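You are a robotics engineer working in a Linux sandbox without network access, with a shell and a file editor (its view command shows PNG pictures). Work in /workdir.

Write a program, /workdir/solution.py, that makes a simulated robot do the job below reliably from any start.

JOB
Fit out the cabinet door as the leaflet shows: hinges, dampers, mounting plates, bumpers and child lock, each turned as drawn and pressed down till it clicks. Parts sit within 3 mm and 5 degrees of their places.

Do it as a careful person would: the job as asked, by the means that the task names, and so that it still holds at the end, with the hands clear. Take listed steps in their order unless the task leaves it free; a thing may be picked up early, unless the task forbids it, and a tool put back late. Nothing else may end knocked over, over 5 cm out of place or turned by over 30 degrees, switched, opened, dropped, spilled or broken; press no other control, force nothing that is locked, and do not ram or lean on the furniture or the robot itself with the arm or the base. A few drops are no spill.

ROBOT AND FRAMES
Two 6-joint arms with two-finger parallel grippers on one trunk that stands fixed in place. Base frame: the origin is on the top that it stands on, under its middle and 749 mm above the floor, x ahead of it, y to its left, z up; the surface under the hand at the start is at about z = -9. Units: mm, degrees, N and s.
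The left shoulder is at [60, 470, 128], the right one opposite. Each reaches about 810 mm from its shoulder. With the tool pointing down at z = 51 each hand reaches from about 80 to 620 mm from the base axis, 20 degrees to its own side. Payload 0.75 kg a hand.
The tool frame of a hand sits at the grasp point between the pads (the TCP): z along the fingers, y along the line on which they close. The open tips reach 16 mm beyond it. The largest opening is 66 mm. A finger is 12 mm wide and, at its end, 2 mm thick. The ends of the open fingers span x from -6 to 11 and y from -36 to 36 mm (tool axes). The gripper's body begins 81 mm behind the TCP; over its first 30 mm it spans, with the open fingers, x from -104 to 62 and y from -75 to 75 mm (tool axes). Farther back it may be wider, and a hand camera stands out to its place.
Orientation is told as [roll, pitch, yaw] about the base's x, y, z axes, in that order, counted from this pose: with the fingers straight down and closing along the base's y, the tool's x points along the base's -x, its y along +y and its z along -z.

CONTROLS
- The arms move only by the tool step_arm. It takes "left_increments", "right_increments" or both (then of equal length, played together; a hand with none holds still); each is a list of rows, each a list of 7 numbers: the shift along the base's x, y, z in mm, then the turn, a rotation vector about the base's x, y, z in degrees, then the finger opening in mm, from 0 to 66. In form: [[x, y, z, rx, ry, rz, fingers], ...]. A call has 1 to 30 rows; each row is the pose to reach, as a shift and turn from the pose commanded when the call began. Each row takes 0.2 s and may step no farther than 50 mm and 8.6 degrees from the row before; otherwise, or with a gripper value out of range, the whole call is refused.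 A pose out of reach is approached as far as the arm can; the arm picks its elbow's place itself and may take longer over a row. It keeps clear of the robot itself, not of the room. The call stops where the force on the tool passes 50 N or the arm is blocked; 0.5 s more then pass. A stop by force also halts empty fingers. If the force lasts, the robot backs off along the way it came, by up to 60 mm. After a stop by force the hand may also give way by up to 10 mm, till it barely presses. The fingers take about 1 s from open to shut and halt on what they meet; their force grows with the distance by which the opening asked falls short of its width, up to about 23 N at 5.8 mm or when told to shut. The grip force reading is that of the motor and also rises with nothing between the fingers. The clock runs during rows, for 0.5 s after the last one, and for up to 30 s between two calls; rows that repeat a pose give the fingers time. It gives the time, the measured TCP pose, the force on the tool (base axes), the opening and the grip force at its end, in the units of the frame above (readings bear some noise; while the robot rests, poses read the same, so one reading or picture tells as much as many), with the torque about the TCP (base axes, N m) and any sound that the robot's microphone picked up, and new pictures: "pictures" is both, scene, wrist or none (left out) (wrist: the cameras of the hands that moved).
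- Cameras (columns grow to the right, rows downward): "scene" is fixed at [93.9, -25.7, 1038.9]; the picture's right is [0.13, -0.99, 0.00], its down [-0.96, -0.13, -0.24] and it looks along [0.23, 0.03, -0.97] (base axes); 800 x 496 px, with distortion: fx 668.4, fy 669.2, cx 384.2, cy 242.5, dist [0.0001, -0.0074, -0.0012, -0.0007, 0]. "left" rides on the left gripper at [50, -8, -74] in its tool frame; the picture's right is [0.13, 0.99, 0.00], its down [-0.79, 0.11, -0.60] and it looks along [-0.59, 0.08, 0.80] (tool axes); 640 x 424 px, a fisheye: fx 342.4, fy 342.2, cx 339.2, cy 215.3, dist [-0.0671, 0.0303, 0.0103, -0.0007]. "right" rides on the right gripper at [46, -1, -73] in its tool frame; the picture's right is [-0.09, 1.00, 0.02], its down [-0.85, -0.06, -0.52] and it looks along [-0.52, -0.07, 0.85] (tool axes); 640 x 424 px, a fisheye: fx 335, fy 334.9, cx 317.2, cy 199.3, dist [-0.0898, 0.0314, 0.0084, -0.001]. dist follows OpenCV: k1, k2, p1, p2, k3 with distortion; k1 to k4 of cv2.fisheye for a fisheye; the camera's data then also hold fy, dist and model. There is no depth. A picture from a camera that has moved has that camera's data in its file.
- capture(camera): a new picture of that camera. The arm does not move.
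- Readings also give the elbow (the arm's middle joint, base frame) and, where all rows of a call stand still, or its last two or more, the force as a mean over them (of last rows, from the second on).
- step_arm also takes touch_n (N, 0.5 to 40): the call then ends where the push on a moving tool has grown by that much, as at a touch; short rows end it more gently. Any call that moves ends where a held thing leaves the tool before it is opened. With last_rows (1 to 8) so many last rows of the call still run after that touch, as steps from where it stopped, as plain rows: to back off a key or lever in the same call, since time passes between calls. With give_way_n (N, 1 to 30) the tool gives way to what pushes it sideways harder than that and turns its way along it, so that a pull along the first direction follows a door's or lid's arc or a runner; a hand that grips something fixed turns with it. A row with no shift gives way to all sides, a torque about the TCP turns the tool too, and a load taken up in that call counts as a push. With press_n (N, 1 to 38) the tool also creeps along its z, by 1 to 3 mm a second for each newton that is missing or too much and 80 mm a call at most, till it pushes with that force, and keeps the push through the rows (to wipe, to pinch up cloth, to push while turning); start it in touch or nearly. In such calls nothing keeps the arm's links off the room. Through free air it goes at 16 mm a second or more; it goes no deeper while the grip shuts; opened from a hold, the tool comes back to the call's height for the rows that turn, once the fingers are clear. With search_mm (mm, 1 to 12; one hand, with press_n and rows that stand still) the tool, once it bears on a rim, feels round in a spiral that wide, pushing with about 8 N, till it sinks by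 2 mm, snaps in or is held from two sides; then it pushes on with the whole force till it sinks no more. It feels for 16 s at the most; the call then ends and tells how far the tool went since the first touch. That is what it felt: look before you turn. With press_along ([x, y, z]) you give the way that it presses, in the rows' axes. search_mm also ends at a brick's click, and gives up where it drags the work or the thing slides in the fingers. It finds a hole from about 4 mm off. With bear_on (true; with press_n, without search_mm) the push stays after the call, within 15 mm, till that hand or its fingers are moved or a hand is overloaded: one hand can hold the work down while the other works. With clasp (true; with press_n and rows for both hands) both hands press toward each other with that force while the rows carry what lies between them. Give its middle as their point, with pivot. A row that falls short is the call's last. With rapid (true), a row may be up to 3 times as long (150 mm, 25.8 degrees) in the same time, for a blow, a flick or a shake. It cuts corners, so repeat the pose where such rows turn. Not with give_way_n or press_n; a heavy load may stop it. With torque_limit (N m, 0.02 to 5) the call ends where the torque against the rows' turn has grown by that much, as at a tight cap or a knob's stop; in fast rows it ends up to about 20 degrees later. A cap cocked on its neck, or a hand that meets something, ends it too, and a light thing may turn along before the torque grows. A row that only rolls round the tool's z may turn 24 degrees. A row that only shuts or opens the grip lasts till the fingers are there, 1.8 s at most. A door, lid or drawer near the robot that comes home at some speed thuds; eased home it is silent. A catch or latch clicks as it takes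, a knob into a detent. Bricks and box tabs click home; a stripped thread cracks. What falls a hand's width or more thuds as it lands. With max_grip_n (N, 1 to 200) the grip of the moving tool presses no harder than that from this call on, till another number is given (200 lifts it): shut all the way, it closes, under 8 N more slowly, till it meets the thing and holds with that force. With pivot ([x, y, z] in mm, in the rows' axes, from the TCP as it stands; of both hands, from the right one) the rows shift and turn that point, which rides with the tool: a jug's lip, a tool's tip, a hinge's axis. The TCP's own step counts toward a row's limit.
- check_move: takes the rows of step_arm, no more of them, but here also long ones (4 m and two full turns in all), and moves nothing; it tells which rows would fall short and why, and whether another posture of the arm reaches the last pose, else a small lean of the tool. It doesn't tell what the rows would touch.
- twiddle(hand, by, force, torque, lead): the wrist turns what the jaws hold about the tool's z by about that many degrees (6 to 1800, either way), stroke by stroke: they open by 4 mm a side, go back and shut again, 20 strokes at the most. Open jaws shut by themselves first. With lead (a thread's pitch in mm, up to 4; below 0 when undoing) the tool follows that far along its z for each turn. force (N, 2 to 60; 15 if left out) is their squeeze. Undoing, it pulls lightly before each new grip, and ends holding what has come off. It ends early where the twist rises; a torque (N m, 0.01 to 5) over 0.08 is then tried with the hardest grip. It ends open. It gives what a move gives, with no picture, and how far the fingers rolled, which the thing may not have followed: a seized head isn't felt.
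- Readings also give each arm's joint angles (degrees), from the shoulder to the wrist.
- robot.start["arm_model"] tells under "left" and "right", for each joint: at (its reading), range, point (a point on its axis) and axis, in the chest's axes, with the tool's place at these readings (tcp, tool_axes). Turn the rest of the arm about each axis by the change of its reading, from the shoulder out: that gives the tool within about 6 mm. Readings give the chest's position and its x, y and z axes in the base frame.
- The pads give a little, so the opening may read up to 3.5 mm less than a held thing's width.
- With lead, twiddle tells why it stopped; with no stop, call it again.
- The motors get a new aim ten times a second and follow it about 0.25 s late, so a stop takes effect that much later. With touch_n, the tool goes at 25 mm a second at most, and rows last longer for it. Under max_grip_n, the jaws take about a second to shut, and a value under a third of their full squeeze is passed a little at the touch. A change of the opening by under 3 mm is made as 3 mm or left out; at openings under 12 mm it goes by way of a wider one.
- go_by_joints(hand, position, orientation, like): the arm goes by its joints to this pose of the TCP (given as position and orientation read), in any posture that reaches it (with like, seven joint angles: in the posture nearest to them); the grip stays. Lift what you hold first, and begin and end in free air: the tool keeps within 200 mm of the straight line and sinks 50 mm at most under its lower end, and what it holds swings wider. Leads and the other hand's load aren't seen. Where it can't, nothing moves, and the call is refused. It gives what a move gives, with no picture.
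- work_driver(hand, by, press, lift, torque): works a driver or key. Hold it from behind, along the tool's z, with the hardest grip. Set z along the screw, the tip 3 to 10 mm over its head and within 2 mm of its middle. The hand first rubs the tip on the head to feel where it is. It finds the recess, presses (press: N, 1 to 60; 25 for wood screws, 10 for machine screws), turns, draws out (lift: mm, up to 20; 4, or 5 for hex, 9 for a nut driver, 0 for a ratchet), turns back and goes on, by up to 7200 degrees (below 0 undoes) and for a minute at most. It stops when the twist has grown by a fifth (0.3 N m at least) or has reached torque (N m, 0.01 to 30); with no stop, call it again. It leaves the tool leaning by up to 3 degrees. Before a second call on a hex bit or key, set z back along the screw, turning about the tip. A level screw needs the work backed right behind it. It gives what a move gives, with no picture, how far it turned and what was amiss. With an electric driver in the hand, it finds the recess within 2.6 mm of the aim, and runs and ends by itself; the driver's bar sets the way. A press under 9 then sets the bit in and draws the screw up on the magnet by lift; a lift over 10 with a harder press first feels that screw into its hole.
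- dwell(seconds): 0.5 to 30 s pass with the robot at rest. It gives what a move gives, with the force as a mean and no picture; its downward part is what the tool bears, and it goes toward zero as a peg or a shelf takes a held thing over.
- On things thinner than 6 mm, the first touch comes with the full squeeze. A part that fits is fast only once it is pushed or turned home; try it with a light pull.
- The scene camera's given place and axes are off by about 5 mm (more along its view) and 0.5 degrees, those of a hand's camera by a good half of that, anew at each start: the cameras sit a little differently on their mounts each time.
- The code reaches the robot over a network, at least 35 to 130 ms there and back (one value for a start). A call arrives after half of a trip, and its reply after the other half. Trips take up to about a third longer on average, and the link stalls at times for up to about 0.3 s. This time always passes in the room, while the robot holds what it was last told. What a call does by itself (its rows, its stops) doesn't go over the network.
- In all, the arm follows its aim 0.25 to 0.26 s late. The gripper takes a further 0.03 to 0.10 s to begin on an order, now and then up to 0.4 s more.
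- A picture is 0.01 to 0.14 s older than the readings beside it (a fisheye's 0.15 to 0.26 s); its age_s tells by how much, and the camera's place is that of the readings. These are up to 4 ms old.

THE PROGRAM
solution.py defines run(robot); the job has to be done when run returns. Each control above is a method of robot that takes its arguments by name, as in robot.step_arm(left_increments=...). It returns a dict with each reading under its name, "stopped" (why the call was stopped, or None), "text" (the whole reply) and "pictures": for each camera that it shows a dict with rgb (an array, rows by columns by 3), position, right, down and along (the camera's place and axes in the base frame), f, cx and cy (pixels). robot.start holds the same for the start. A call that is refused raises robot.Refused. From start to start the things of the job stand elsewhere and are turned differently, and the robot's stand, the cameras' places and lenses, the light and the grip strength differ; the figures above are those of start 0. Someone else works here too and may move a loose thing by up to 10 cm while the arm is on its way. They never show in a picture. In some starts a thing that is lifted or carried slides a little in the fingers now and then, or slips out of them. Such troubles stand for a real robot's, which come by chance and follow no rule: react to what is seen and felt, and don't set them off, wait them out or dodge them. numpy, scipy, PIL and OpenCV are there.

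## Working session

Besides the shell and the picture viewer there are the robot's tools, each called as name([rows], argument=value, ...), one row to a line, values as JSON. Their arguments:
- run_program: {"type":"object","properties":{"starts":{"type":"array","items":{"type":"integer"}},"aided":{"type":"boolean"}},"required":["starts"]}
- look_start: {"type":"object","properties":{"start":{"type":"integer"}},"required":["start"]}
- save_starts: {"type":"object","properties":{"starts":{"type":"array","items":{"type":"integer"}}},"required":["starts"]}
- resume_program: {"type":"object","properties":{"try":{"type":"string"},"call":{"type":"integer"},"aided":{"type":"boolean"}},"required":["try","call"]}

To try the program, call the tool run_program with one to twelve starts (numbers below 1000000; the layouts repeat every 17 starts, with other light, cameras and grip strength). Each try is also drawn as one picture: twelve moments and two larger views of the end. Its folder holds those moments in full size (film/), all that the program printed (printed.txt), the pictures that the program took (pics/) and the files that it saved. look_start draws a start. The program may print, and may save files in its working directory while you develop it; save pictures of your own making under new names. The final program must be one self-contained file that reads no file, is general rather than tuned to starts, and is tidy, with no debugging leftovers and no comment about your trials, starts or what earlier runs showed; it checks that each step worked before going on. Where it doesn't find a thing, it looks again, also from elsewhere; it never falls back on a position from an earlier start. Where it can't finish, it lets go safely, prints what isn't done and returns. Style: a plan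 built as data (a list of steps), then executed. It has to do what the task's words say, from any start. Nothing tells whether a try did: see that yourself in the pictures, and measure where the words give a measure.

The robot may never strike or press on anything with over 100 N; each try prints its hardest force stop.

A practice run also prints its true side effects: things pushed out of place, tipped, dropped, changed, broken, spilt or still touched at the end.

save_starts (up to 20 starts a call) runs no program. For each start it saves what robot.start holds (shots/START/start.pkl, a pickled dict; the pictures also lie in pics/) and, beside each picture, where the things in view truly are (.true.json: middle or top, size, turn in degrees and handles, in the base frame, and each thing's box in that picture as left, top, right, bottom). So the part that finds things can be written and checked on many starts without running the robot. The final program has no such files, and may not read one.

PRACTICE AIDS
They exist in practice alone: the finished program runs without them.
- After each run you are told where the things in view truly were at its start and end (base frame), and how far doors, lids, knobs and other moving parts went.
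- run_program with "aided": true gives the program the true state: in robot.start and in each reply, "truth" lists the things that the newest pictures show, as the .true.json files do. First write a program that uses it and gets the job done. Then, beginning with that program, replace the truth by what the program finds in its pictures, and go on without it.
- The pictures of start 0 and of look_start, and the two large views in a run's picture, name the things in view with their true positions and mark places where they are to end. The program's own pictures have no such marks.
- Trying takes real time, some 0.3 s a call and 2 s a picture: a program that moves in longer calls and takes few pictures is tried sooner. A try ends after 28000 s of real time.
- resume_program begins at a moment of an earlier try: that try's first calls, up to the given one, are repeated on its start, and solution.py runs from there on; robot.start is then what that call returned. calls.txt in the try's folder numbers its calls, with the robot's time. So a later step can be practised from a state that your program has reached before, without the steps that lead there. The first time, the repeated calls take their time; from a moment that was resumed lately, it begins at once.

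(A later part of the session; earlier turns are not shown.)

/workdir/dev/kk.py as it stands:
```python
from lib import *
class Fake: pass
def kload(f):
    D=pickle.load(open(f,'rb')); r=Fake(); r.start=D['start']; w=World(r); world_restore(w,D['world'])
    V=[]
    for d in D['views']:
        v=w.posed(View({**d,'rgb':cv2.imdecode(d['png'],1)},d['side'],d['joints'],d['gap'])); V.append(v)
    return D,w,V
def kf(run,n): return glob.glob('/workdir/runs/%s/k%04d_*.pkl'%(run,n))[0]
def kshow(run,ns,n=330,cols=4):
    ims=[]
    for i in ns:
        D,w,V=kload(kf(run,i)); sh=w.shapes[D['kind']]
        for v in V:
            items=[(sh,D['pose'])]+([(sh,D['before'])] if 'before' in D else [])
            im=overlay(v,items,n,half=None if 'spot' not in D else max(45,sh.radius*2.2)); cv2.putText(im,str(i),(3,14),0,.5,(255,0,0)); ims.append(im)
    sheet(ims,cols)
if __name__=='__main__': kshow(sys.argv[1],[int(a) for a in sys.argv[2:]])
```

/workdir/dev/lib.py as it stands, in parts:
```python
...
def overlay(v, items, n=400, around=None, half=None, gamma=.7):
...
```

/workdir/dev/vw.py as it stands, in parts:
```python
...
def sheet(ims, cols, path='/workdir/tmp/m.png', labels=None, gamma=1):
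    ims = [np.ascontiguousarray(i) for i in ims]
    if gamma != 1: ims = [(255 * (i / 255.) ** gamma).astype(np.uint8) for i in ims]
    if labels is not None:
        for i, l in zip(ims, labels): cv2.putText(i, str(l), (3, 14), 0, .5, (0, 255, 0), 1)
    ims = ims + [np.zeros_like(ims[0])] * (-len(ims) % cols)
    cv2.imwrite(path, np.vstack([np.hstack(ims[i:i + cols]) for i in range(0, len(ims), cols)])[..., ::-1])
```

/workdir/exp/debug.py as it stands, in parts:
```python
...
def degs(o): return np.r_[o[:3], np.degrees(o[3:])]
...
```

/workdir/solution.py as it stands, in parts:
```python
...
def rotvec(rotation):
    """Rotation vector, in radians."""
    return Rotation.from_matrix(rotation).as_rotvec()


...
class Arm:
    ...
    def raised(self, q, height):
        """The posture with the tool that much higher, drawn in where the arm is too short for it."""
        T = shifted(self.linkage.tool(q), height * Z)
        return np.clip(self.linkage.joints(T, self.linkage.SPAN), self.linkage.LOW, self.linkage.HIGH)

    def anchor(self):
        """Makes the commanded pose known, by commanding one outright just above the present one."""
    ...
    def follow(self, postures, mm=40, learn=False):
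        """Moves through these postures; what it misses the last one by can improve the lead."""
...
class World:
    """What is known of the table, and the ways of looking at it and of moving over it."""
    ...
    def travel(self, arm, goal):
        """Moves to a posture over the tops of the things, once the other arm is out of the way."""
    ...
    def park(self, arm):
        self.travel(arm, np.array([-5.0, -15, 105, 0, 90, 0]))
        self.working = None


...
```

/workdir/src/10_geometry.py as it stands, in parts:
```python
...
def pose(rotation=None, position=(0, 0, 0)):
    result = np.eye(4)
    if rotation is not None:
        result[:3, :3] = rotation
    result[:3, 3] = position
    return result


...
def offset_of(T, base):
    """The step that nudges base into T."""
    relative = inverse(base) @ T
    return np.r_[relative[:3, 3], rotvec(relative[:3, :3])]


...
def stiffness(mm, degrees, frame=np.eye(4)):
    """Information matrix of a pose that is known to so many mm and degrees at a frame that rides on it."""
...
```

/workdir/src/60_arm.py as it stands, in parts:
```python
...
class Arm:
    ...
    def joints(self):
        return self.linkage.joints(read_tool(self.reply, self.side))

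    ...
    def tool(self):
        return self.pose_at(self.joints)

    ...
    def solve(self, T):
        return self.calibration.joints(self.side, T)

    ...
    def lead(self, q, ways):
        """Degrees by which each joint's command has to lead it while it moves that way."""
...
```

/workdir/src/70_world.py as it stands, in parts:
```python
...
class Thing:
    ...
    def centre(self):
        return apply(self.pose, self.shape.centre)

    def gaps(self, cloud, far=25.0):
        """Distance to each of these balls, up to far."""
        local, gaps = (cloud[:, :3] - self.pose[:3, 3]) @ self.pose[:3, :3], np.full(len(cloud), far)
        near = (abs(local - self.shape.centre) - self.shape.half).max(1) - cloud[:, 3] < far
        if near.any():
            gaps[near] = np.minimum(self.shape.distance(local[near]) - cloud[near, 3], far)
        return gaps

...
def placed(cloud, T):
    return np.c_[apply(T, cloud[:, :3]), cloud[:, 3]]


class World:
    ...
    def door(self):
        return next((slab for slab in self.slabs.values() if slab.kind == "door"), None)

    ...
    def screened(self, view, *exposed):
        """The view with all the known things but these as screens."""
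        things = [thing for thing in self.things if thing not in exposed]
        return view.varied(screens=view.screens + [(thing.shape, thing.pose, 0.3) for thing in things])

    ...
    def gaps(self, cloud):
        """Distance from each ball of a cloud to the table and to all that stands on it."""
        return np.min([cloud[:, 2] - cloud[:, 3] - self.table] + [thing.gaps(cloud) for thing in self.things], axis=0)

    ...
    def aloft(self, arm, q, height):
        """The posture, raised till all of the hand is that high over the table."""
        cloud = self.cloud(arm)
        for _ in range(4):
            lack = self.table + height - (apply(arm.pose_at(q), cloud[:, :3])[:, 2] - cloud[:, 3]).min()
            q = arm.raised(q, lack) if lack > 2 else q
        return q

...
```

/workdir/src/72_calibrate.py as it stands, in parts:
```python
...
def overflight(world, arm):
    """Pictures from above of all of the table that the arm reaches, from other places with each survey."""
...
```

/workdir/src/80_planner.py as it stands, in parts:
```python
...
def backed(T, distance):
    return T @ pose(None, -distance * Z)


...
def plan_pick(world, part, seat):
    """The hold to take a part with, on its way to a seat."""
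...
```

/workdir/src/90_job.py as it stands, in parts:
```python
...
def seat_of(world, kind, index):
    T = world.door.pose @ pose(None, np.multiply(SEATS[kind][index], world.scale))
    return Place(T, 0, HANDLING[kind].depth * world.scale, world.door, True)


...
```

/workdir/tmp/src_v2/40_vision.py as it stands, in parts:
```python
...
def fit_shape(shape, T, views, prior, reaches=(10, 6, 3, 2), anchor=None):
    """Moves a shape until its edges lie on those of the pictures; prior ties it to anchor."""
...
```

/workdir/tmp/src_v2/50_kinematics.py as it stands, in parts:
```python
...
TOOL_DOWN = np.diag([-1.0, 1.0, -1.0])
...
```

```bash
cd /workdir && cat > lg <<'EOF'
#!/bin/bash
sed 's/{[dlr] [0-9][^}<:]*}//; s/\b[dlr] [01]\.[0-9][0-9]\/-\?[0-9]* [0-9.]* \?//g; s/  */ /g; s/\[ /[/g; s/-0\. /0 /g; s/\. / /g' /workdir/runs/$1/log.txt | grep '^ \?[0-9]' | cut -c1-${3:-170} | sed -n "${2:-1,\$}p"
EOF
export OMP_NUM_THREADS=1 OPENBLAS_NUM_THREADS=1; cd dev; cat > a3.py <<'EOF'
from kk import *
D,w,V=kload(kf('019_start135',347)); sh=w.shapes['hinge']; T=D['hints'][0]
f=fit_shape(sh,T,[w.screened(v) for v in V],stiffness(3,10),(14,9,6,4,2)); print(f.score,f.merit,degs(offset_of(f.pose,seat_of(w,'hinge',0).pose)))
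g=w.gaps(placed(sh.cloud,f.pose)); print(g.min(),np.mean(g<-2), w.gaps(placed(np.array([(*s.centre,0) for s in sh.solids]),f.pose)))
print([(t['name'],t['centre']) for t in D['truth'] if 'cup' in t['name']])
D2,w2,V2=kload(kf('019_start135',261))
sheet([overlay(v,[(sh,f.pose),(w.door.shape,w.door.pose)],330) for v in V]+[overlay(V2[0],[(sh,D2['pose']),(w2.door.shape,w2.door.pose)],330,half=160)],5)
EOF
python3 a3.py; cd ..; ./lg 019_start134 | tail -22 | head -16; grep -A32 -m1 Traceback runs/019_start134/log.txt | grep File; cat runs/019_start121/log.txt | grep -A14 -m1 Traceback | grep File; ls runs/019_start121
```

```text
0.1577537379515219 -111.59835468612569 [ 0.61  8.08  5.18  2.69 -0.74 -0.68]
-2.459802966895733 0.003189792663476874 [ 8.69  6.17  5.73 11.89 25.   25.   -0.58 25.   -0.02 25.  ]
[('cup hinge', [418.0, -50.0, 28.0]), ('cup hinge', [329.0, 86.0, 37.0])]
1170 756 load 0.51/13 0.51/13 still gap 24.7 
1178 764 gauge [0.3 0 -0.1] sight -0.95 [6 -4.9 11.1] 
1185 771 tap [0 0.] [-0.5 0.6 -0.9] [-0.2 -0.1 0.2] [-7.5 4.6 6.6] 
1192 778 tap [0.2 -0.2] [0.4 -0.8 -0.5] [0 -0.1 0 ] [0.6 -1 7.4] 
1200 785 tap [0.5 0.2] [0.2 0.3 -3.1] [-0.1 0.1 0.1] [0.9 -1.6 2.8] 
1201 786 down [0.2 0.3 2.2] [-0.2 -1 3 ] clicks 0 {2:2.2}
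1228 802 examine [425 124 24.] damper 4 1 0.53/30 up [0 0 1.] off [-0.4 -0.2 0.1 -0.7 0.8 -1.5] 
1252 821 press left tilt 20 [-0.3 0.3 -0.2] [-2.1 3.3 26.9] clicks 1 {2:0.8 6:0.7 10:0.6 14:0.6 18:0.6 22:0.5 <heard: snap> 26:-0.2}
1256 823 ===== fit the second damper 
1282 836 examine [263 -365 2.] damper 4 1 0.55/56 up [0 1 0.] off [0.6 1 -0.1 -0.1 -1.2 -0.3] 
1282 836 plan R28 (267,-368)up+0+1+0 t21^ o5 c1.7 > (350,20)up+0+1+0 t19^ o7 c0.8 | L25 t39^ o7 c0.7 > (344,18)up+0+0+1 t50v o7 c1.7 | R25 t9^ o7 c0.2 > SEAT t9^ o7 c0.2 
1302 844 pick 0.62/21 [0.1 0.1 0 0 0 0.1] 
1308 851 at [-0.2 -1 -17.6 0.4 0 0.1] [-1.7 -3 0.7] 
1310 852 shut [-0.4 -1.4 -17.5 0.4 -0.1 -0.2] [-4.8 -2.1 -1.6] gap 0.0/28.4 
1313 854 TROUBLE the fingers missed the damper 
1404 937 TROUBLE Traceback (most recent call last):
  File "solution.py", line 2199, in execute
  File "solution.py", line 2120, in fit_part
  File "solution.py", line 1550, in survey
  File "solution.py", line 1182, in overflight
  File "solution.py", line 1058, in travel
  File "solution.py", line 833, in follow
  File "solution.py", line 811, in send
  File "solution.py", line 2226, in f
  File "solution.py", line 2199, in execute
  File "solution.py", line 2199, in execute
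  File "solution.py", line 2075, in get_bearings
  File "solution.py", line 774, in anchor
  File "solution.py", line 2226, in f
film
film.png
log.txt
pics
printed.txt
solution.py
```

View /workdir/tmp/m.png

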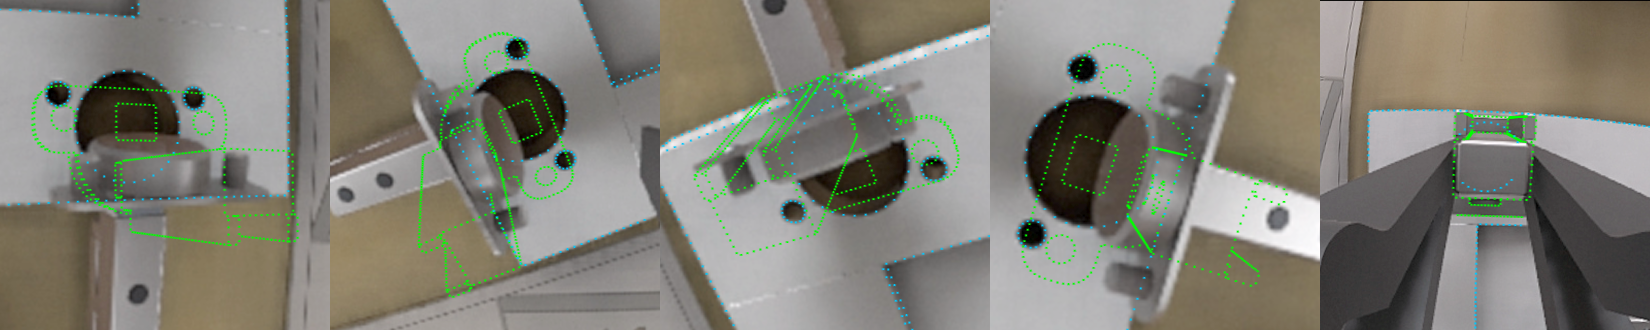

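```bash
cd /workdir && sed -n '841,854p;936,940p' runs/019_start134/calls.txt | cut -c1-250;  ./lg 019_start137 | sed -n '/first damper/,$p' | grep -v "load.*still"
```

```text
841 1300.5 s step_arm
842 1301.6 s dwell
843 1302.7 s dwell
844 1302.8 s capture
845 1303.8 s step_arm
846 1304.8 s step_arm
847 1305.6 s step_arm
848 1306.4 s step_arm
849 1307.2 s step_arm
850 1308.0 s step_arm
851 1308.8 s step_arm
852 1310.4 s step_arm
853 1312.0 s step_arm
854 1313.8 s step_arm
936 1404.9 s dwell
937 1405.0 s capture
 480 319 ===== fit the first damper 
 504 332 examine [413 309 4.] damper 4 1 0.53/43 up [0 1 0.] off [0.2 -0.2 -0.1 -0.1 -1.4 1.2] 
 504 332 plan L22 (418,307)up+0+1+0 t11^ o7 c0.2 > (170,-99)up+0+1+0 t9^ o7 c0.3 | R22 t49v o7 c1.6 > SEAT t40^ o7 c0.9 
 516 339 pick 0.07/-18 [-0.1 0.4 0 0 -0.1 0.1] 
 516 339 TROUBLE the damper has been moved 
 536 351 examine [413 309 4.] damper 4 2 0.00/0 up [0 0 1.] off [0 1.7 5.6 -60 80.2 81.7] 
 536 351 TROUBLE the damper is not where it was 
 568 364 examine [313 -154 22.] damper 4 1 0.55/31 up [0 0 1.] off [-0.4 -0.2 -0.6 -1.3 0.1 1.1] 
 568 364 plan R22 (312,-152)up+0+0+1 t0 o7 c0.2 > SEAT t0 o7 c0.4 
 575 370 pick 0.58/17 [-0.2 -0.1 0 -0.1 0 0.3] 
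 582 377 at [-0.1 1.5 1.3 -0.5 -0.1 0 ] [-1.5 -1.4 1.2] 
 583 378 shut [-0.8 0.6 1.1 -0.2 0.2 -0.3] [0.4 -0.6 3 ] gap 21.6/22.5 
 587 381 load 0.35/0 0.59/21 [-0.5 0 0.7 0.4 0.8 0 ] gap 21.6 
 587 381 release R23 > SEAT t0 o7 c0.4 
 592 384 load 0.25/-8 0.50/13 [0.6 0.2 0.2 -0.4 -2.5 0 ] gap 21.6 
 596 388 load 0.37/1 0.62/9 [0.9 -0.1 0.5 0.1 4.8 -0.6] gap 21.6 
 604 395 gauge [0.6 -0.2 1 ] sight -0.90 [0.2 1.1 5.1] 
 612 402 tap [0 0.] [-0.6 0.1 -0.5] [0 0.2 0 ] [-0.8 -1.1 8.6] 
 619 409 tap [0.5 0 ] [0.2 -0.4 -0.4] [0.3 -0.1 0 ] [2.9 4.9 11.1] 
 626 416 tap [0.5 0.8] [0.7 0.6 -0.3] [0 0.1 0 ] [3.7 4.9 10.2] 
 635 423 tap [-0.5 1 ] [-1 1.5 -0.1] [-0.2 0.3 0 ] [5.6 4.6 9.8] 
 642 430 tap [-0.8 -1 ] [-1.3 -0.6 -0.4] [0.1 0.1 0.1] [-1 -2 7.2] 
 650 437 tap [1 -0.8] [3 -0.6 0.4] [-0.3 0.3 0.1] [0.4 1.4 7.7] 
 658 444 tap [1 -0.8] [1.8 -0.5 0.1] [-0.3 0.2 -0.1] [4.2 5.2 10.8] 
 665 451 tap [0.2 -1.2] [-0.2 -2.2 0 ] [0.4 -0.1 -0.1] [-2.8 -2.4 6.7] 
 673 458 tap [0 1.] [-0.8 1.3 -0.1] [0 -0.1 0 ] [-0.1 0.5 8.1] 
 682 465 tap [0.5 -1 ] [-0.1 -1 -0.1] [-0.1 0.2 0 ] [3 3.4 11.7] 
 690 472 tap [0.5 1.2] [0.2 1 -0.3] [-0.4 0.1 0.2] [2.4 4.4 12.3] 
 697 479 tap [1 -1.] [1 -1.2 0.1] [0.1 0 0.1] [3.4 3.8 10.9] 
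 698 480 TROUBLE the damper does not go in 
 699 482 release R23 > SEAT t2 o7 c1.1 
 703 485 load 0.47/11 0.59/21 [-0.6 0.1 0.6 -0.3 -3.4 0.2] gap 21.6 
 715 497 gauge [0.1 -0.6 -0.5] sight -0.92 [0.8 1.1 9.6] 
 724 504 tap [0 0.] [-0.4 -0.5 -1 ] [0 0.1 0.2] [4.3 5 10.9] 
 731 511 tap [0.2 0.2] [-0.4 -0.6 -4.1] [0.3 0 0.5] [0.3 -0.3 3.3] 
 732 512 down [-0.4 -0.5 0.6] [1.7 1 7.7] clicks 0 {2:0.6}
 761 527 examine [399 -47 22.] damper 4 1 0.52/17 up [0 0 1.] off [-0.3 -1 0.2 -0.6 -0.8 -0.2] 
 798 550 press left tilt 19 [-0.9 1.7 -0.5] [4.3 -8.8 34.7] clicks 0 {2:0.7 6:0.6 10:0.4 14:0.3 18:0.0 22:-0.1 26:-0.2 30:-0.3 34:-0.3 38:-0.5}
 807 553 ===== fit the second damper 
 902 633 lacking [] 
 934 646 examine [483 376 4.] damper 4 1 0.56/53 up [0 1 0.] off [0.8 -0.2 0.2 -2.1 -2.9 2 ] 
 934 646 plan L22 (487,374)up+0+1+0 t1 o7 c0.1 > (319,35)up+0+1+0 t0 o7 c0.2 | L22 t39^ o7 c0.7 > (321,38)up+0+0+1 t50v o7 c1.5 | L22 t9^ o7 c0.2 > SEAT t9^ o7 c0.3 
 945 652 pick 0.57/19 [-0.3 0.3 0 0.1 0 0.2] 
 952 659 at [-0.3 0 0.2 -0.1 0.1 0.1] [1 -0.4 2.5] 
 954 660 shut [-0.5 0 0.7 -0.1 0 0 ] [1.9 -0.6 2.8] gap 21.6/22.5 
 957 663 load 0.51/16 0.60/24 [-0.6 -0.1 0.2 0 -2.2 -0.1] gap 21.6 
 957 663 release L23 > (319,35)up+0+1+0 t2 o7 c0.2 | L22 t39^ o7 c0.7 > (321,38)up+0+0+1 t50v o7 c1.5 | L22 t9^ o7 c0.2 > SEAT t9^ o7 c0.3 
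 974 676 down [-1 -0.6 -0.2] [2.2 -3.8 10.9] clicks 0 
 996 692 examine [321 39 19.] damper 4 1 0.55/47 up [0 1 0.] off [0.4 -0.3 0.5 -1.3 -0.8 0.4] 
 996 692 plan L22 (318,35)up+0+1+0 t49^ o7 c1.1 > (331,38)up+0+0+1 t40v o7 c1.1 | L22 t9^ o7 c0.2 > SEAT t9^ o7 c0.3 
1006 699 pick 0.61/23 [-0.2 -0.2 0 -0.1 0.1 -0.2] 
1013 706 at [-0.1 0.2 0.2 0.3 0.1 0 ] [2 -0.7 2.5] 
1015 707 shut [-0.5 0.8 0.3 0.1 0.1 0 ] [-2.6 1.8 2.6] gap 21.6/22.5 
1019 711 release L23 > (327,38)up+0+0+1 t39v o7 c1.1 | L22 t9^ o7 c0.2 > SEAT t9^ o7 c0.3 
1027 714 load 0.53/18 0.57/21 [0.2 -0.1 0 0.2 1.1 -0.8] gap 21.6 
1037 724 down [0.7 -2 0.4] [0.8 0.2 6.8] clicks 0 
1061 741 examine [329 38 22.] damper 4 1 0.53/39 up [0 0 1.] off [0.2 0.4 -0.4 1.4 0.4 0.2] 
1061 741 plan L22 (328,37)up+0+0+1 t10^ o7 c0.2 > SEAT t10^ o7 c0.3 
1073 747 pick 0.58/15 [0 0 0 -0.1 0 0.1] 
1080 754 at [-0.3 -0.4 -0.2 -0.1 0.2 0.2] [0.9 -1.7 3.5] 
1082 755 shut [-0.2 -1.1 2.6 0.1 -0.2 0 ] [2.6 -4.6 4 ] gap 21.6/22.5 
1085 758 load 0.54/15 0.59/20 [-0.2 -0.1 0 -0.5 -1 0 ] gap 21.6 
1085 758 release L23 > SEAT t10^ o7 c0.3 
1100 766 load 0.49/10 0.58/17 [1 0 0 -0.1 5.6 0.1] gap 21.6 
1106 771 gauge [1.2 -16.4 43.9] sight -0.96 [-3.2 3.3 36.9] 
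1107 772 TROUBLE the damper does not meet the rim of its hole 
1108 774 load 0.11/-10 0.24/-3 [5.7 0.3 0 -0.5 0.2 0.1] gap 21.6 
1108 774 TROUBLE the damper sits askew in the fingers 
1109 776 load 0.10/-11 0.29/-1 [2.1 0.1 0.3 -3.9 5 1.9] gap 21.6 
1109 776 release L~23 > (330,39)up+0+0+1 t5 o7 c0.2 | L22 t0 o7 c0.2 > SEAT t0 o7 c0.4 
1114 779 TROUBLE the door has been moved 
1219 869 lacking [] 
1224 872 load 0.19/-10 0.34/0 [-5.5 -0.4 0.4 -1.7 6.1 -0.7] gap 21.6 
1224 872 release L~23 > (319,36)up+0+0+1 t5 o7 c0.2 | L22 t0 o7 c0.2 > SEAT t0 o7 c0.4 
1233 876 load 0.17/-11 0.34/0 [-7.7 -0.4 0.6 -1.8 8.7 -1.4] gap 21.6 
1237 879 load 0.20/-10 0.33/-1 [2.5 -0.4 -0.3 -1.5 6.8 -2.1] gap 21.6 
1250 891 down [2.5 3.2 -18.8] [0 -1.5 3.8] clicks 0 
1270 906 examine [320 43 -4.] damper 4 2 0.00/0 up [0 0 1.] off [0 1.9 5.5 -1.5 1.1 -120.2] 
1270 906 TROUBLE the damper is not where it was 
1374 995 lacking [] 
1408 1010 examine [336 56 20.] damper 4 1 0.54/47 up [0 1 -0.] off [0 -0.9 0.3 -0.9 1.5 0.2] 
1408 1010 plan L22 (331,52)up+0+1+0 t40^ o7 c0.8 > (317,34)up+0+0+1 t50v o7 c1.5 | L22 t0 o7 c0.2 > SEAT t0 o7 c0.4 
1418 1018 pick 0.56/18 [-0.1 0.1 0 0.1 -0.1 0.1] 
1427 1025 at [-0.5 -0.4 -0.8 0.1 0.1 -0.1] [7.9 -8 -3.4] 
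1428 1026 shut [0.6 0.4 -0.2 -0.1 0.2 0 ] [5.2 -3.3 -0.5] gap 21.6/22.5 
1432 1029 load 0.52/16 0.62/26 [0.4 0 0.1 0 -0.5 0.1] gap 21.6 
1432 1029 release L23 > (329,32)up+0+0+1 t49v o7 c1.5 | L22 t0 o7 c0.2 > SEAT t0 o7 c0.4 
1450 1042 down [0.8 -0.8 0.6] [-0.6 0.9 7 ] clicks 0 
1475 1059 examine [331 33 22.] damper 4 1 0.54/42 up [0 0 1.] off [0 0.4 -0.5 1.3 0.2 -0.7] 
1475 1059 plan L22 (330,32)up+0+0+1 t0 o7 c0.2 > SEAT t0 o7 c0.4 
1484 1067 pick 0.57/15 [0.1 0 0 0 -0.1 0.5] 
1491 1074 at [-0.3 -0.3 -0.6 -0.1 0 -0.1] [0.2 -1.7 3.2] 
1492 1075 shut [-0.9 -0.2 1.8 0 -0.1 0 ] [2.5 -4.2 4.7] gap 21.6/22.5 
1495 1078 release L23 > SEAT t0 o7 c0.3 
1503 1081 load 0.26/-6 0.40/4 [0.4 0.1 0 -0.6 -1 0 ] gap 21.6 
1512 1089 gauge [3.3 -14.2 45.6] sight -0.98 [1.3 -3.9 42.7] 
1513 1090 TROUBLE the damper does not meet the rim of its hole 
1515 1093 release L23 > SEAT t1 o7 c0.3 
1519 1096 TROUBLE the door has been moved 
1612 1177 lacking [] 
1615 1179 load 0.10/-15 0.29/-3 [-3.9 1.2 -0.5 -1.3 -4.6 0.1] gap 21.6 
1615 1179 TROUBLE the damper sits askew in the fingers 
```

```bash
cd /workdir/dev; export OMP_NUM_THREADS=1 OPENBLAS_NUM_THREADS=1; cat > a4.py <<'EOF'
from kk import *
D,w,V=kload(kf('019_start134',836)); print([v.joints.round() for v in V])
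D,w,V=kload(kf('019_start134',844)); v=V[0]; a=w.arms[1]; print(v.joints, w.calibration['right joints'])
p=[p for p in w.parts if p.kind=='damper' and p.centre[1]<-300][0]
h=plan_pick(w,p,seat_of(w,'damper',1))
for d in (32,16,0): print(a.solve(backed(h.tool,d)))
print(degs(offset_of(v.tool,backed(h.tool,32))))
print(w.aloft(a,a.solve(backed(h.tool,32)),122))
print({k:[j['range'] for j in m['joints']] if 'joints' in m else m for k,m in D['start']['arm_model'].items()})
EOF
python3 a4.py | cut -c1-600; cd ..; ./lg 019_start131 | sed -n '/first damper/,$p' | grep -v "load.*still" | grep -v " at \| shut \| pick \|release" | sed -n '1,26p'; echo; ./lg 019_start131 | sed -n '/second bumper/,$p' | grep -v "load.*still"| grep -v "0.00/0" | head -60
```

```text
[array([ 32., -13., 135.,   2.,  57., 135.]), array([ 31., -21., 143.,   1.,  58.,  24.]), array([ 23., -20., 142.,   0.,  58., -49.]), array([  23.,  -13.,  135.,    1.,   57., -134.])]
[ 10.24 -25.13 156.7   28.2   36.13 116.39] [-0.35  0.24 -0.19 -0.83  1.12 -0.99]
 plan R28 (267,-368)up+0+1+0 t21^ o5 c1.8 > (350,20)up+0+1+0 t19^ o7 c0.8 | L25 t39^ o7 c0.7 > (344,18)up+0+0+1 t50v o7 c1.7 | R25 t9^ o7 c0.2 > SEAT t9^ o7 c0.2 
[ 10.19 -25.81 155.87  26.75  36.94 117.68]
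[ 11.75 -21.58 156.74  29.67  31.87 115.4 ]
[ 13.24 -17.01 157.35  33.82  26.92 111.85]
[-2.66 -3.49  4.41  0.67  0.07  0.24]
[ 10.19 -37.25 144.28  18.54  58.28 129.62]
{'left': {'at': [0.22, -3.78, 0.0, 99.55, -0.15, 85.53, -0.27], 'range': [[-175.0, 175.0], [-104.0, 70.0], [0.0, 0.0], [2.0, 178.0], [-175.0, 175.0], [-105.0, 126.0], [-175.0, 175.0]], 'point': [[60.0, 470.0, -48.0], [60.0, 470.0, 0.0], [60.0, 470.0, 0.0], [99.6, 469.9, 303.3], [298.6, 469.1, 283.2], [398.1, 468.7, 273.2], [395.8, 469.0, 168.5]], 'axis': [[0.0, 0.0, -1.0], [0.0038, 1.0, 0.0], [0.0, 0.0, 0.0], [0.0038, 1.0, 0.0], [-0.9949, 0.0038, 0.1004], [0.004, 1.0, 0.0027], [0.0225, -0.0028, 0.9997]], 'slides': [False, False, False, False, False, False, False], 'tcp': [393.7, 469.3, 73.5], 
 698 444 ===== fit the first damper 
 727 460 examine [280 293 24.] damper 4 1 0.50/29 up [0 0 1.] off [0.4 0.1 0.6 -0.4 -1.6 0.5] 
 727 460 plan L24 (282,293)up+0+0+1 t11^ o7 c0.2 > SEAT t9^ o7 c0.2 
 753 478 load 0.52/13 0.55/16 [0.2 -0.1 0.2 0.8 0.2 -0.5] gap 23.1 
 764 482 load 0.52/14 0.58/18 [-0.3 0 0.7 0 -1.4 0.5] gap 23.1 
 768 486 load 0.50/7 0.57/10 [0.5 0 0 0 3.6 0 ] gap 23.1 
 775 494 gauge [0.1 -0.4 -0.5] sight -0.96 [1 -1.7 11.2] 
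 782 501 tap [0 0.] [-0.2 0.5 -0.3] [0.1 0.3 0.2] [-0.1 0.9 9.9] 
 789 508 tap [0.2 -0.5] [-0.1 -0.4 -0.3] [0.1 0.1 0 ] [1.4 -1.3 11.9] 
 796 515 tap [1 0.] [0.7 -0.4 -0.6] [0.1 0 -0.4] [0 -1 12.4] 
 804 522 tap [-1 -0.2] [-0.6 0.1 -0.2] [-0.2 -0.4 -0.1] [-2.3 1 6.2] 
 812 529 tap [0.8 1 ] [1.2 0.8 -0.9] [0.2 0.1 0.3] [-2.8 1.2 5.8] 
 818 536 tap [-0.5 -1.2] [0.4 -0.8 -0.5] [0.4 -0.1 0 ] [1.8 -1.7 7.7] 
 826 543 tap [-1 -1.] [-1.1 -1.1 -0.4] [0.1 -0.2 0 ] [0.1 -0.7 8.2] 
 834 550 tap [0 1.5] [-0.1 0.6 -0.5] [0 -0.2 -0.1] [-0.5 -2 8.7] 
 841 557 tap [-1.5 0.8] [-1.3 1.1 -0.2] [0 0 0.] [-2.5 0.5 7.7] 
 848 564 tap [0.2 1.8] [0.9 1.8 -0.2] [0.4 0.4 -0.2] [0.4 -0.3 9.6] 
 855 571 tap [0.2 -1.8] [-0.5 -1.2 0 ] [-0.1 0.2 -0.2] [-0.6 -0.3 10.3] 
 863 578 tap [-1.8 0 ] [-1.1 -0.3 -0.4] [0.3 0 0 ] [-0.8 1.9 9.6] 
 864 579 TROUBLE the damper does not go in 
 871 585 load 0.48/11 0.60/19 [-0.5 0 0.6 -0.2 -3.5 0.1] gap 23.1 
 881 596 gauge [0 1.8 -0.8] sight -0.97 [-0.2 -1.3 12.3] 
 888 603 tap [0 0.] [-0.6 -0.1 -0.7] [0 0.3 -0.2] [0.3 0 10.8] 
 895 610 tap [0.5 0 ] [0.7 0.2 -3.6] [-0.1 -0.1 -0.2] [0.5 -0.3 3.4] 
 896 611 down [0 0.8 0.8] [0.9 -1.6 2.3] clicks 0 {2:0.8}
 919 628 examine [469 165 24.] damper 4 2 0.50/20 up [0 0 1.] off [0.3 -1.1 0.5 -2.5 -0.3 -0.2] 

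1486 1018 ===== fit the second bumper 
1807 1209 examine [351 -173 25.] bumper 4 2 0.34/0 up [0 0.8 0.6] 
1807 1209 lacking ['bumper'] 
1807 1209 TROUBLE no bumper is to be seen 
2116 1409 lacking ['bumper'] 
2116 1409 TROUBLE no bumper is to be seen 
2258 1513 examine [292 384 25.] bumper 4 2 0.35/0 up [0.1 0.3 1 ] 
2330 1553 examine [356 -252 25.] bumper 4 2 0.39/2 up [0 1 -0.] 
2348 1566 examine [324 -128 0.] bumper 4 2 0.42/7 up [0.1 1 0 ] 
2418 1606 lacking ['bumper'] 
2418 1606 TROUBLE no bumper is to be seen 
2714 1797 lacking ['bumper'] 
2714 1797 TROUBLE no bumper is to be seen 
3031 1995 lacking ['bumper'] 
3031 1995 TROUBLE no bumper is to be seen 
3250 2139 examine [324 -128 0.] bumper 4 2 0.45/10 up [0 1 -0.] 
3250 2139 lacking [] 
3267 2152 examine [326 -127 1.] bumper 4 2 0.47/10 up [0 1 -0.] off [0 0 0 0.5 -1.3 0.5] 
3267 2152 plan R~15 (325,-127)up+0+1+0 t20v o7 c2.3 > (149,-15)up+0+1+0 t17v o7 c2.2 | R14 t39v o7 c1.4 > SEAT t49^ o7 c1.9 
3295 2160 pick 0.55/6 [0.2 -0.3 0 0 0 0.1] 
3302 2167 at [-0.5 0.6 0.2 0.1 0.2 0.1] [5.4 9.3 -2.6] 
3304 2168 shut [-0.6 0.4 -1 0 0.4 0.1] [6.8 8.4 -0.1] gap 13.6/15.3 
3307 2171 load 0.15/-4 0.59/6 [-1 -0.1 0 -3 0.4 -1.8] gap 13.6 
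3307 2171 release R~15 > (149,-13)up+0+1+0 t17v o7 c2.2 | R14 t39v o7 c1.4 > SEAT t49^ o7 c1.9 
3321 2175 load 0.13/-4 0.65/7 [-0.9 -0.1 0 -5.2 -1.1 -0.9] gap 13.6 
3326 2179 load 0.13/-4 0.68/8 [-0.9 -0.1 0 -5.1 -0.9 -1 ] gap 13.6 
3332 2186 down [-0.9 -0.6 -0.5] [1.7 3.9 9.1] clicks 0 
3353 2202 examine [149 -15 1.] bumper 4 1 0.57/23 up [0.1 1 0 ] off [-0.6 0.5 0.6 1.3 5.4 6.4] 
3353 2202 plan R14 (148,-15)up+0-1+0 t42v o4 c3.3 > SEAT t49^ o7 c1.9 
3367 2209 pick 0.75/12 [-0.3 -0.1 0 0 0 0.3] 
3374 2216 at [-0.2 -0.8 -0.5 0.1 -0.1 0 ] [-3.9 -7 1.6] 
3376 2217 shut [-0.1 -1.2 -0.5 0.1 0 0 ] [-2.2 -4.4 2.3] gap 11.9/14.0 
3379 2220 release R13 > SEAT t49^ o7 c1.7 
3398 2236 gauge [0.4 0.7 -0.3] sight -0.96 [-0.5 0.4 6.7] 
3406 2243 tap [0 0.] [0.2 0.6 -0.8] [-0.2 -0.3 0 ] [-0.2 -0.9 5.6] 
3413 2250 tap [-0.2 -0.5] [-0.8 0.4 -0.9] [-0.4 0 0.4] [-1.2 -2.9 6.1] 
3420 2257 tap [0.2 -0.5] [0.1 0.1 -3.3] [0.1 0 0 ] [0.3 1.7 2.7] 
3421 2259 down [-0.3 0.3 1.2] [0.4 0.9 5.3] clicks 0 {2:2.2 2:1.2}
3442 2274 examine [316 -82 18.] bumper 4 1 0.78/33 up [0 0 1.] off [0.3 -0.2 -0.5 0 0.8 -1.1] 
3456 2287 press right tilt 0 [-0.3 -0.1 0.3] [4.8 5.1 8 ] clicks 1 {<heard: snap> 2:0.3}
3458 2289 ===== fit the child lock 
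3475 2301 examine [288 -270 33.] lock 4 1 0.70/109 up [0 0 1.] off [-0.3 -0.5 0.9 -0.4 0.3 0.4] 
3475 2301 plan R26 (288,-270)up+0+0+1 t9^ o7 c0.2 > SEAT t10^ o7 c0.3 
3489 2308 pick 0.80/51 [0 0.1 0 0 0.3 0 ] 
3497 2315 at [1.1 -1.6 0.1 -0.1 0 0.2] [1.8 0.1 3.3] 
3498 2316 shut [1.2 -2.1 1.2 -0.1 -0.2 0.4] [-0.7 -1.9 3.8] gap 25.2/26.3 
3501 2319 release R26 > SEAT t9^ o7 c0.4 
3507 2322 load 0.61/31 0.66/36 [-0.1 -0.2 0.7 -0.1 0.2 -0.5] gap 25.2 
3520 2334 gauge [-3 1.4 -0.6] sight -0.95 [2.1 5.1 8.9] 
3527 2341 tap [0 0.] [0.2 0.9 -0.9] [0.3 0.2 0 ] [2.2 2.2 3.8] 
3534 2348 tap [0 -0.2] [0.8 0.5 -0.5] [0.3 0.2 0 ] [0.6 0.3 5.4] 
3541 2355 tap [-0.2 -0.2] [-0.4 -0.3 -2.9] [-0.1 0.3 0 ] [0.7 2.5 2.7] 
3543 2357 down [-0.8 -1.4 1.6] [-1.8 -4.2 2.5] clicks 0 {2:4.4 2:1.6}
3573 2375 examine [311 50 33.] lock 4 1 0.53/62 up [0 0 1.] off [-1.1 0.8 -0.1 0.4 0 -0.8] 
3590 2391 press left tilt 0 [-0.7 0.9 0.6] [-2.8 3.3 15.7] clicks 1 {2:1.7 6:1.6 10:1.5 <heard: snap> 14:0.6}
3593 2393 ===== let go and take the hands clear 
3601 2395 END 0 
```

```bash
cd /workdir/dev; export OMP_NUM_THREADS=1 OPENBLAS_NUM_THREADS=1; cat > dry.py <<'EOF'
from kk import *
class Dry:
    """perfect kinematic robot that checks row sizes"""
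    def __init__(s,w): s.w=w; s.start=w.robot.start; s.bad=0
    def step_arm(s,**kw):
        (k,rows),=kw.items(); side=k.split('_')[0]; a=[a for a in s.w.arms if a.side==side][0]
        R=np.array([[0]*7]+rows); d=np.linalg.norm(np.diff(R[:,:3],axis=0),axis=1); r=Rotation.from_rotvec(np.radians(R[:,3:6])); g=np.degrees((r[1:]*r[:-1].inv()).magnitude()); e=np.linalg.norm(np.diff(R[:,3:6],axis=0),axis=1)
        if d.max()>50 or g.max()>8.6: print('BAD row',d.argmax()+1,d.max(),g.argmax()+1,g.max(),a.joints); s.bad+=1
        elif e.max()>8.6: print('rotvec diff',e.argmax()+1,e.max().round(1))
        T=pose(r[-1].as_matrix()@a.aim[:3,:3],a.aim[:3,3]+R[-1,:3]); q=a.linkage.joints(T); T=a.linkage.tool(q-a.lead(q,a.ways))
        return {**a.reply,side+'_position':T[:3,3],side+'_orientation':Rotation.from_matrix(T[:3,:3]@TOOL_DOWN).as_euler('xyz',degrees=True),'text':'','stopped':None,side+'_finger_gap':rows[-1][6]}
def dry(w):
    d=Dry(w); w.robot=d
    for a in w.arms: a.robot=d
    w.look=lambda arm:arm.joints
    return d
if __name__=='__main__':
    D,w,V=kload(kf('019_start134',844)); dry(w)
    for s in (0,1,2):
        w.surveys=s
        for a in w.arms:
            print(s,a.side,np.array(overflight(w,a))[-4:].round().tolist())
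EOF
python3 dry.py; sed -n '855,937p' ../runs/019_start134/calls.txt | grep -c capture
```

```text
0 left [[-2.0, -3.0, 101.0, -0.0, 90.0, -1.0], [-4.0, -23.0, 120.0, -0.0, 91.0, -1.0], [38.0, -23.0, 120.0, -0.0, 91.0, -1.0], [80.0, -23.0, 120.0, -0.0, 91.0, -1.0]]
0 right [[-2.0, -3.0, 101.0, 1.0, 87.0, 1.0], [-4.0, -23.0, 120.0, 1.0, 88.0, 1.0], [38.0, -23.0, 120.0, 1.0, 88.0, 1.0], [80.0, -23.0, 120.0, 1.0, 88.0, 1.0]]
1 left [[6.0, -3.0, 101.0, -0.0, 90.0, 49.0], [4.0, -23.0, 120.0, -0.0, 91.0, 49.0], [46.0, -23.0, 120.0, -0.0, 91.0, 49.0], [88.0, -23.0, 120.0, -0.0, 91.0, 49.0]]
1 right [[6.0, -3.0, 101.0, 1.0, 87.0, -49.0], [4.0, -23.0, 120.0, 1.0, 88.0, -49.0], [46.0, -23.0, 120.0, 1.0, 88.0, -49.0], [88.0, -23.0, 120.0, 1.0, 88.0, -49.0]]
2 left [[-10.0, -3.0, 101.0, -0.0, 90.0, -51.0], [-12.0, -23.0, 120.0, -0.0, 91.0, -51.0], [30.0, -23.0, 120.0, -0.0, 91.0, -51.0], [72.0, -23.0, 120.0, -0.0, 91.0, -51.0]]
2 right [[-10.0, -3.0, 101.0, 1.0, 87.0, 51.0], [-12.0, -23.0, 120.0, 1.0, 88.0, 51.0], [30.0, -23.0, 120.0, 1.0, 88.0, 51.0], [72.0, -23.0, 120.0, 1.0, 88.0, 51.0]]
26
```

```bash
cd /workdir; cat > exp/selfc.py <<'EOF'
def run(robot):
    w=World(robot); rng=np.random.default_rng(1); out=[]
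    print(robot.start['left_joint angles'],robot.start['right_joint angles'])
    for a in w.arms[::-1]:
        w.park(a); print(a.joints); a.anchor(); print(a.joints)
    def rows(a,qs): return [np.r_[T[:3,3]-a.aim[:3,3],np.degrees(rotvec(T[:3,:3]@a.aim[:3,:3].T)),40].tolist() for T in map(a.linkage.tool,qs)]
    a=w.arms[1]; q=np.array([13.24,-17.01,157.35,33.82,26.92,111.85])
    r=robot.check_move(right_increments=rows(a,np.linspace(a.joints,q,12)[1:])); print({k:v for k,v in r.items() if k!='pictures'})
    for a in w.arms:
        n=0
        while n<700:
            q=rng.uniform(a.linkage.LOW,a.linkage.HIGH); T=a.linkage.tool(q)
            if T[2,2]>-.5 or not 0<T[2,3]<260 or T[0,3]<80 or abs(T[1,3])>600 or (q[2]<120 and rng.random()<.6): continue
            n+=1
            up=a.raised(q,80)
            try: r=robot.check_move(**{a.side+'_increments':rows(a,[*np.linspace(a.joints,up,8)[1:],q])}); out.append((a.side,q,r['text']))
            except robot.Refused as e: out.append((a.side,q,'REFUSED '+str(e)))
    pickle.dump(out,open('selfc.pkl','wb'))
    a=w.arms[1]; q=np.array([-13.24,-17.01,157.35,33.82,26.92,111.85]); w.travel(a,a.raised(q,100)); print(a.reply['text'][:300])
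    for h in (40,20,10):
        a.follow([a.raised(q,h)]); print(h,a.joints-a.raised(q,h),[l for l in a.reply['text'].splitlines() if not l.startswith(('left','right','chest','t:'))],a.reply['stopped'])
EOF
cat src/*.py exp/debug.py exp/selfc.py > solution.py
```

```text
(no output)
```

run_program(starts=[121], aided=true)

```text
start 121: the program ran to its end; ended at 83 s after 1409 calls; force stops 0; side effects: none; picture: runs/020_start121/film.png
truly, at the start (base frame, mm): bored cabinet door middle [273.0, -39.0, 1.0], turned 86.0 degrees; cup hinge middle [378.0, 245.0, 43.0], turned -102.0 degrees; cup hinge middle [356.0, -301.0, 43.0], turned -91.0 degrees; hinge damper middle [254.0, 146.0, 1.0], turned 90.0 degrees; hinge damper middle [440.0, -286.0, 4.0], turned 93.0 degrees; mounting plate middle [315.0, 315.0, 41.0], turned -107.0 degrees; mounting plate middle [300.0, -338.0, 41.0], turned 91.0 degrees; door bumper middle [227.0, 225.0, 15.0], turned 117.0 degrees; door bumper middle [213.0, -247.0, 15.0], turned 149.0 degrees; child lock middle [211.0, -338.0, 30.0], turned -91.0 degrees; second hinge board middle [288.0, -299.0, 9.0], turned -91.0 degrees; door leaflet middle [557.0, -181.0, 115.0], turned -96.0 degrees; first hinge board middle [312.0, 259.0, 9.0], turned -102.0 degrees
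truly, at the end (base frame, mm): bored cabinet door middle [273.0, -39.0, 1.0], turned 86.0 degrees; cup hinge middle [378.0, 245.0, 43.0], turned -102.0 degrees; cup hinge middle [356.0, -301.0, 43.0], turned -91.0 degrees; hinge damper middle [254.0, 146.0, 1.0], turned 90.0 degrees; hinge damper middle [440.0, -286.0, 4.0], turned 93.0 degrees; mounting plate middle [315.0, 315.0, 41.0], turned -107.0 degrees; mounting plate middle [300.0, -338.0, 41.0], turned 91.0 degrees; door bumper middle [227.0, 225.0, 15.0], turned 117.0 degrees; door bumper middle [213.0, -247.0, 15.0], turned 149.0 degrees; child lock middle [211.0, -338.0, 30.0], turned -91.0 degrees; second hinge board middle [288.0, -299.0, 9.0], turned -91.0 degrees; first hinge board middle [312.0, 259.0, 9.0], turned -102.0 degrees; door leaflet middle [557.0, -181.0, 115.0], turned -96.0 degrees
short': "row 11 (row 11: the arm would meet the robot's body; short by 8.0 mm and 4.0 degrees; no clear posture reaches the last pose from here; it does with the tool turned by [8.0, 11.0, 6.0] degrees about the base axes)", 'truth': [{'name': 'bored cabinet door', 'centre': [273.0, -39.0, 1.0], 'size': [305.0, 234.0, 21.0], 'yaw': 86.0, 'tilt': 0, 'foot_top_z': [-10.0, 12.0]}, {'name': 'cup hinge', 'centre': [378.0, 245.0, 43.0], 'size': [63.0, 42.0, 78.0], 'yaw': -102.0, 'tilt': 1, 'foot_top_z': [3.0, 82.0]}, {'name': 'cup hinge', 'centre': [356.0, -301.0, 43.0], 'size': [63.0, 42.0, 78.0], 'yaw': -91.0, 'tilt': 1, 'foot_top_z': [3.0, 82.0]}, {'name': 'hinge damper', 'centre': [254.0, 146.0, 1.0], 'size': [24.0, 22.0, 27.0], 'yaw': 90.0, 'tilt': 90, 'foot_top_z': [-10.0, 12.0]}, {'name': 'hinge damper', 'centre': [440.0, -286.0, 4.0], 'size': [24.0, 22.0, 27.0], 'yaw': 93.0, 'tilt': 180, 'foot_top_z': [-10.0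, 18.0]}, {'name': 'mounting plate', 'centre': [315.0, 315.0, 41.0], 'size': [51.0, 21.0, 53.0], 'yaw': -107.0, 'tilt': 0, 'foot_top_z': [15.0, 68.0]}, {'name': 'mounting plate', 'centre': [300.0, -338.0, 41.0], 'size': [51.0, 21.0, 53.0], 'yaw': 91.0, 'tilt': 0, 'foot_top_z': [15.0, 68.0]}, {'name': 'door bumper', 'centre': [227.0, 225.0, 15.0], 'size': [14.0, 14.0, 17.0], 'yaw': 117.0, 'tilt': 0, 'foot_top_z': [7.0, 24.0]}, {'name': 'door bumper', 'centre': [213.0, -247.0, 15.0], 'size': [14.0, 14.0, 17.0], 'yaw': 149.0, 'tilt': 0, 'foot_top_z': [7.0, 24.0]}, {'name': 'child lock', 'centre': [211.0, -338.0, 30.0], 'size': [47.0, 26.0, 51.0], 'yaw': -91.0, 'tilt': 0, 'foot_top_z': [5.0, 55.0]}, {'name': 'second hinge board', 'centre': [288.0, -299.0, 9.0], 'size': [183.0, 223.0, 37.0], 'yaw': -91.0, 'tilt': 0, 'foot_top_z': [-10.0, 27.0]}, {'name': 'first hinge board', 'centre': [312.0, 259.0, 9.0], 'size': [183.0, 223.0, 37.0], 'yaw': -102.0, 'tilt': 0, 'foot_top_z': [-10.0, 27.0]}, {'name': 'door leaflet', 'centre': [557.0, -181.0, 115.0], 'size': [395.0, 181.0, 249.0], 'yaw': -96.0, 'tilt': 0, 'foot_top_z': [-10.0, 240.0]}]}
t: 80.9
left_position: [337.1, 494.4, 251.1]
left_orientation: [-1.3, 0.5, 4.8]
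left_wrist_force: [-4.5, 0.0, -4.9]
left_ft_torque: [-0.05, -0.1, -0.02]
left_finger_gap: 66.0
left_grasp_force: 0.0
left_joint angles: [-6.0, -14.9, 0.0, 101.5, 1.3, 93.9, -1.1]
left_elbow: [41.1, 468.1, 433.0]
right_po
40 [ 0.5 -0.  -0.1 -0.4 -0.1  0.7] [] None
20 [ 0.2 -0.6 -0.4 -0.9  0.9  0.8] [] None
10 [ 0.3 -2.8 -1.1 -3.5  3.1  4.2] [] None
```

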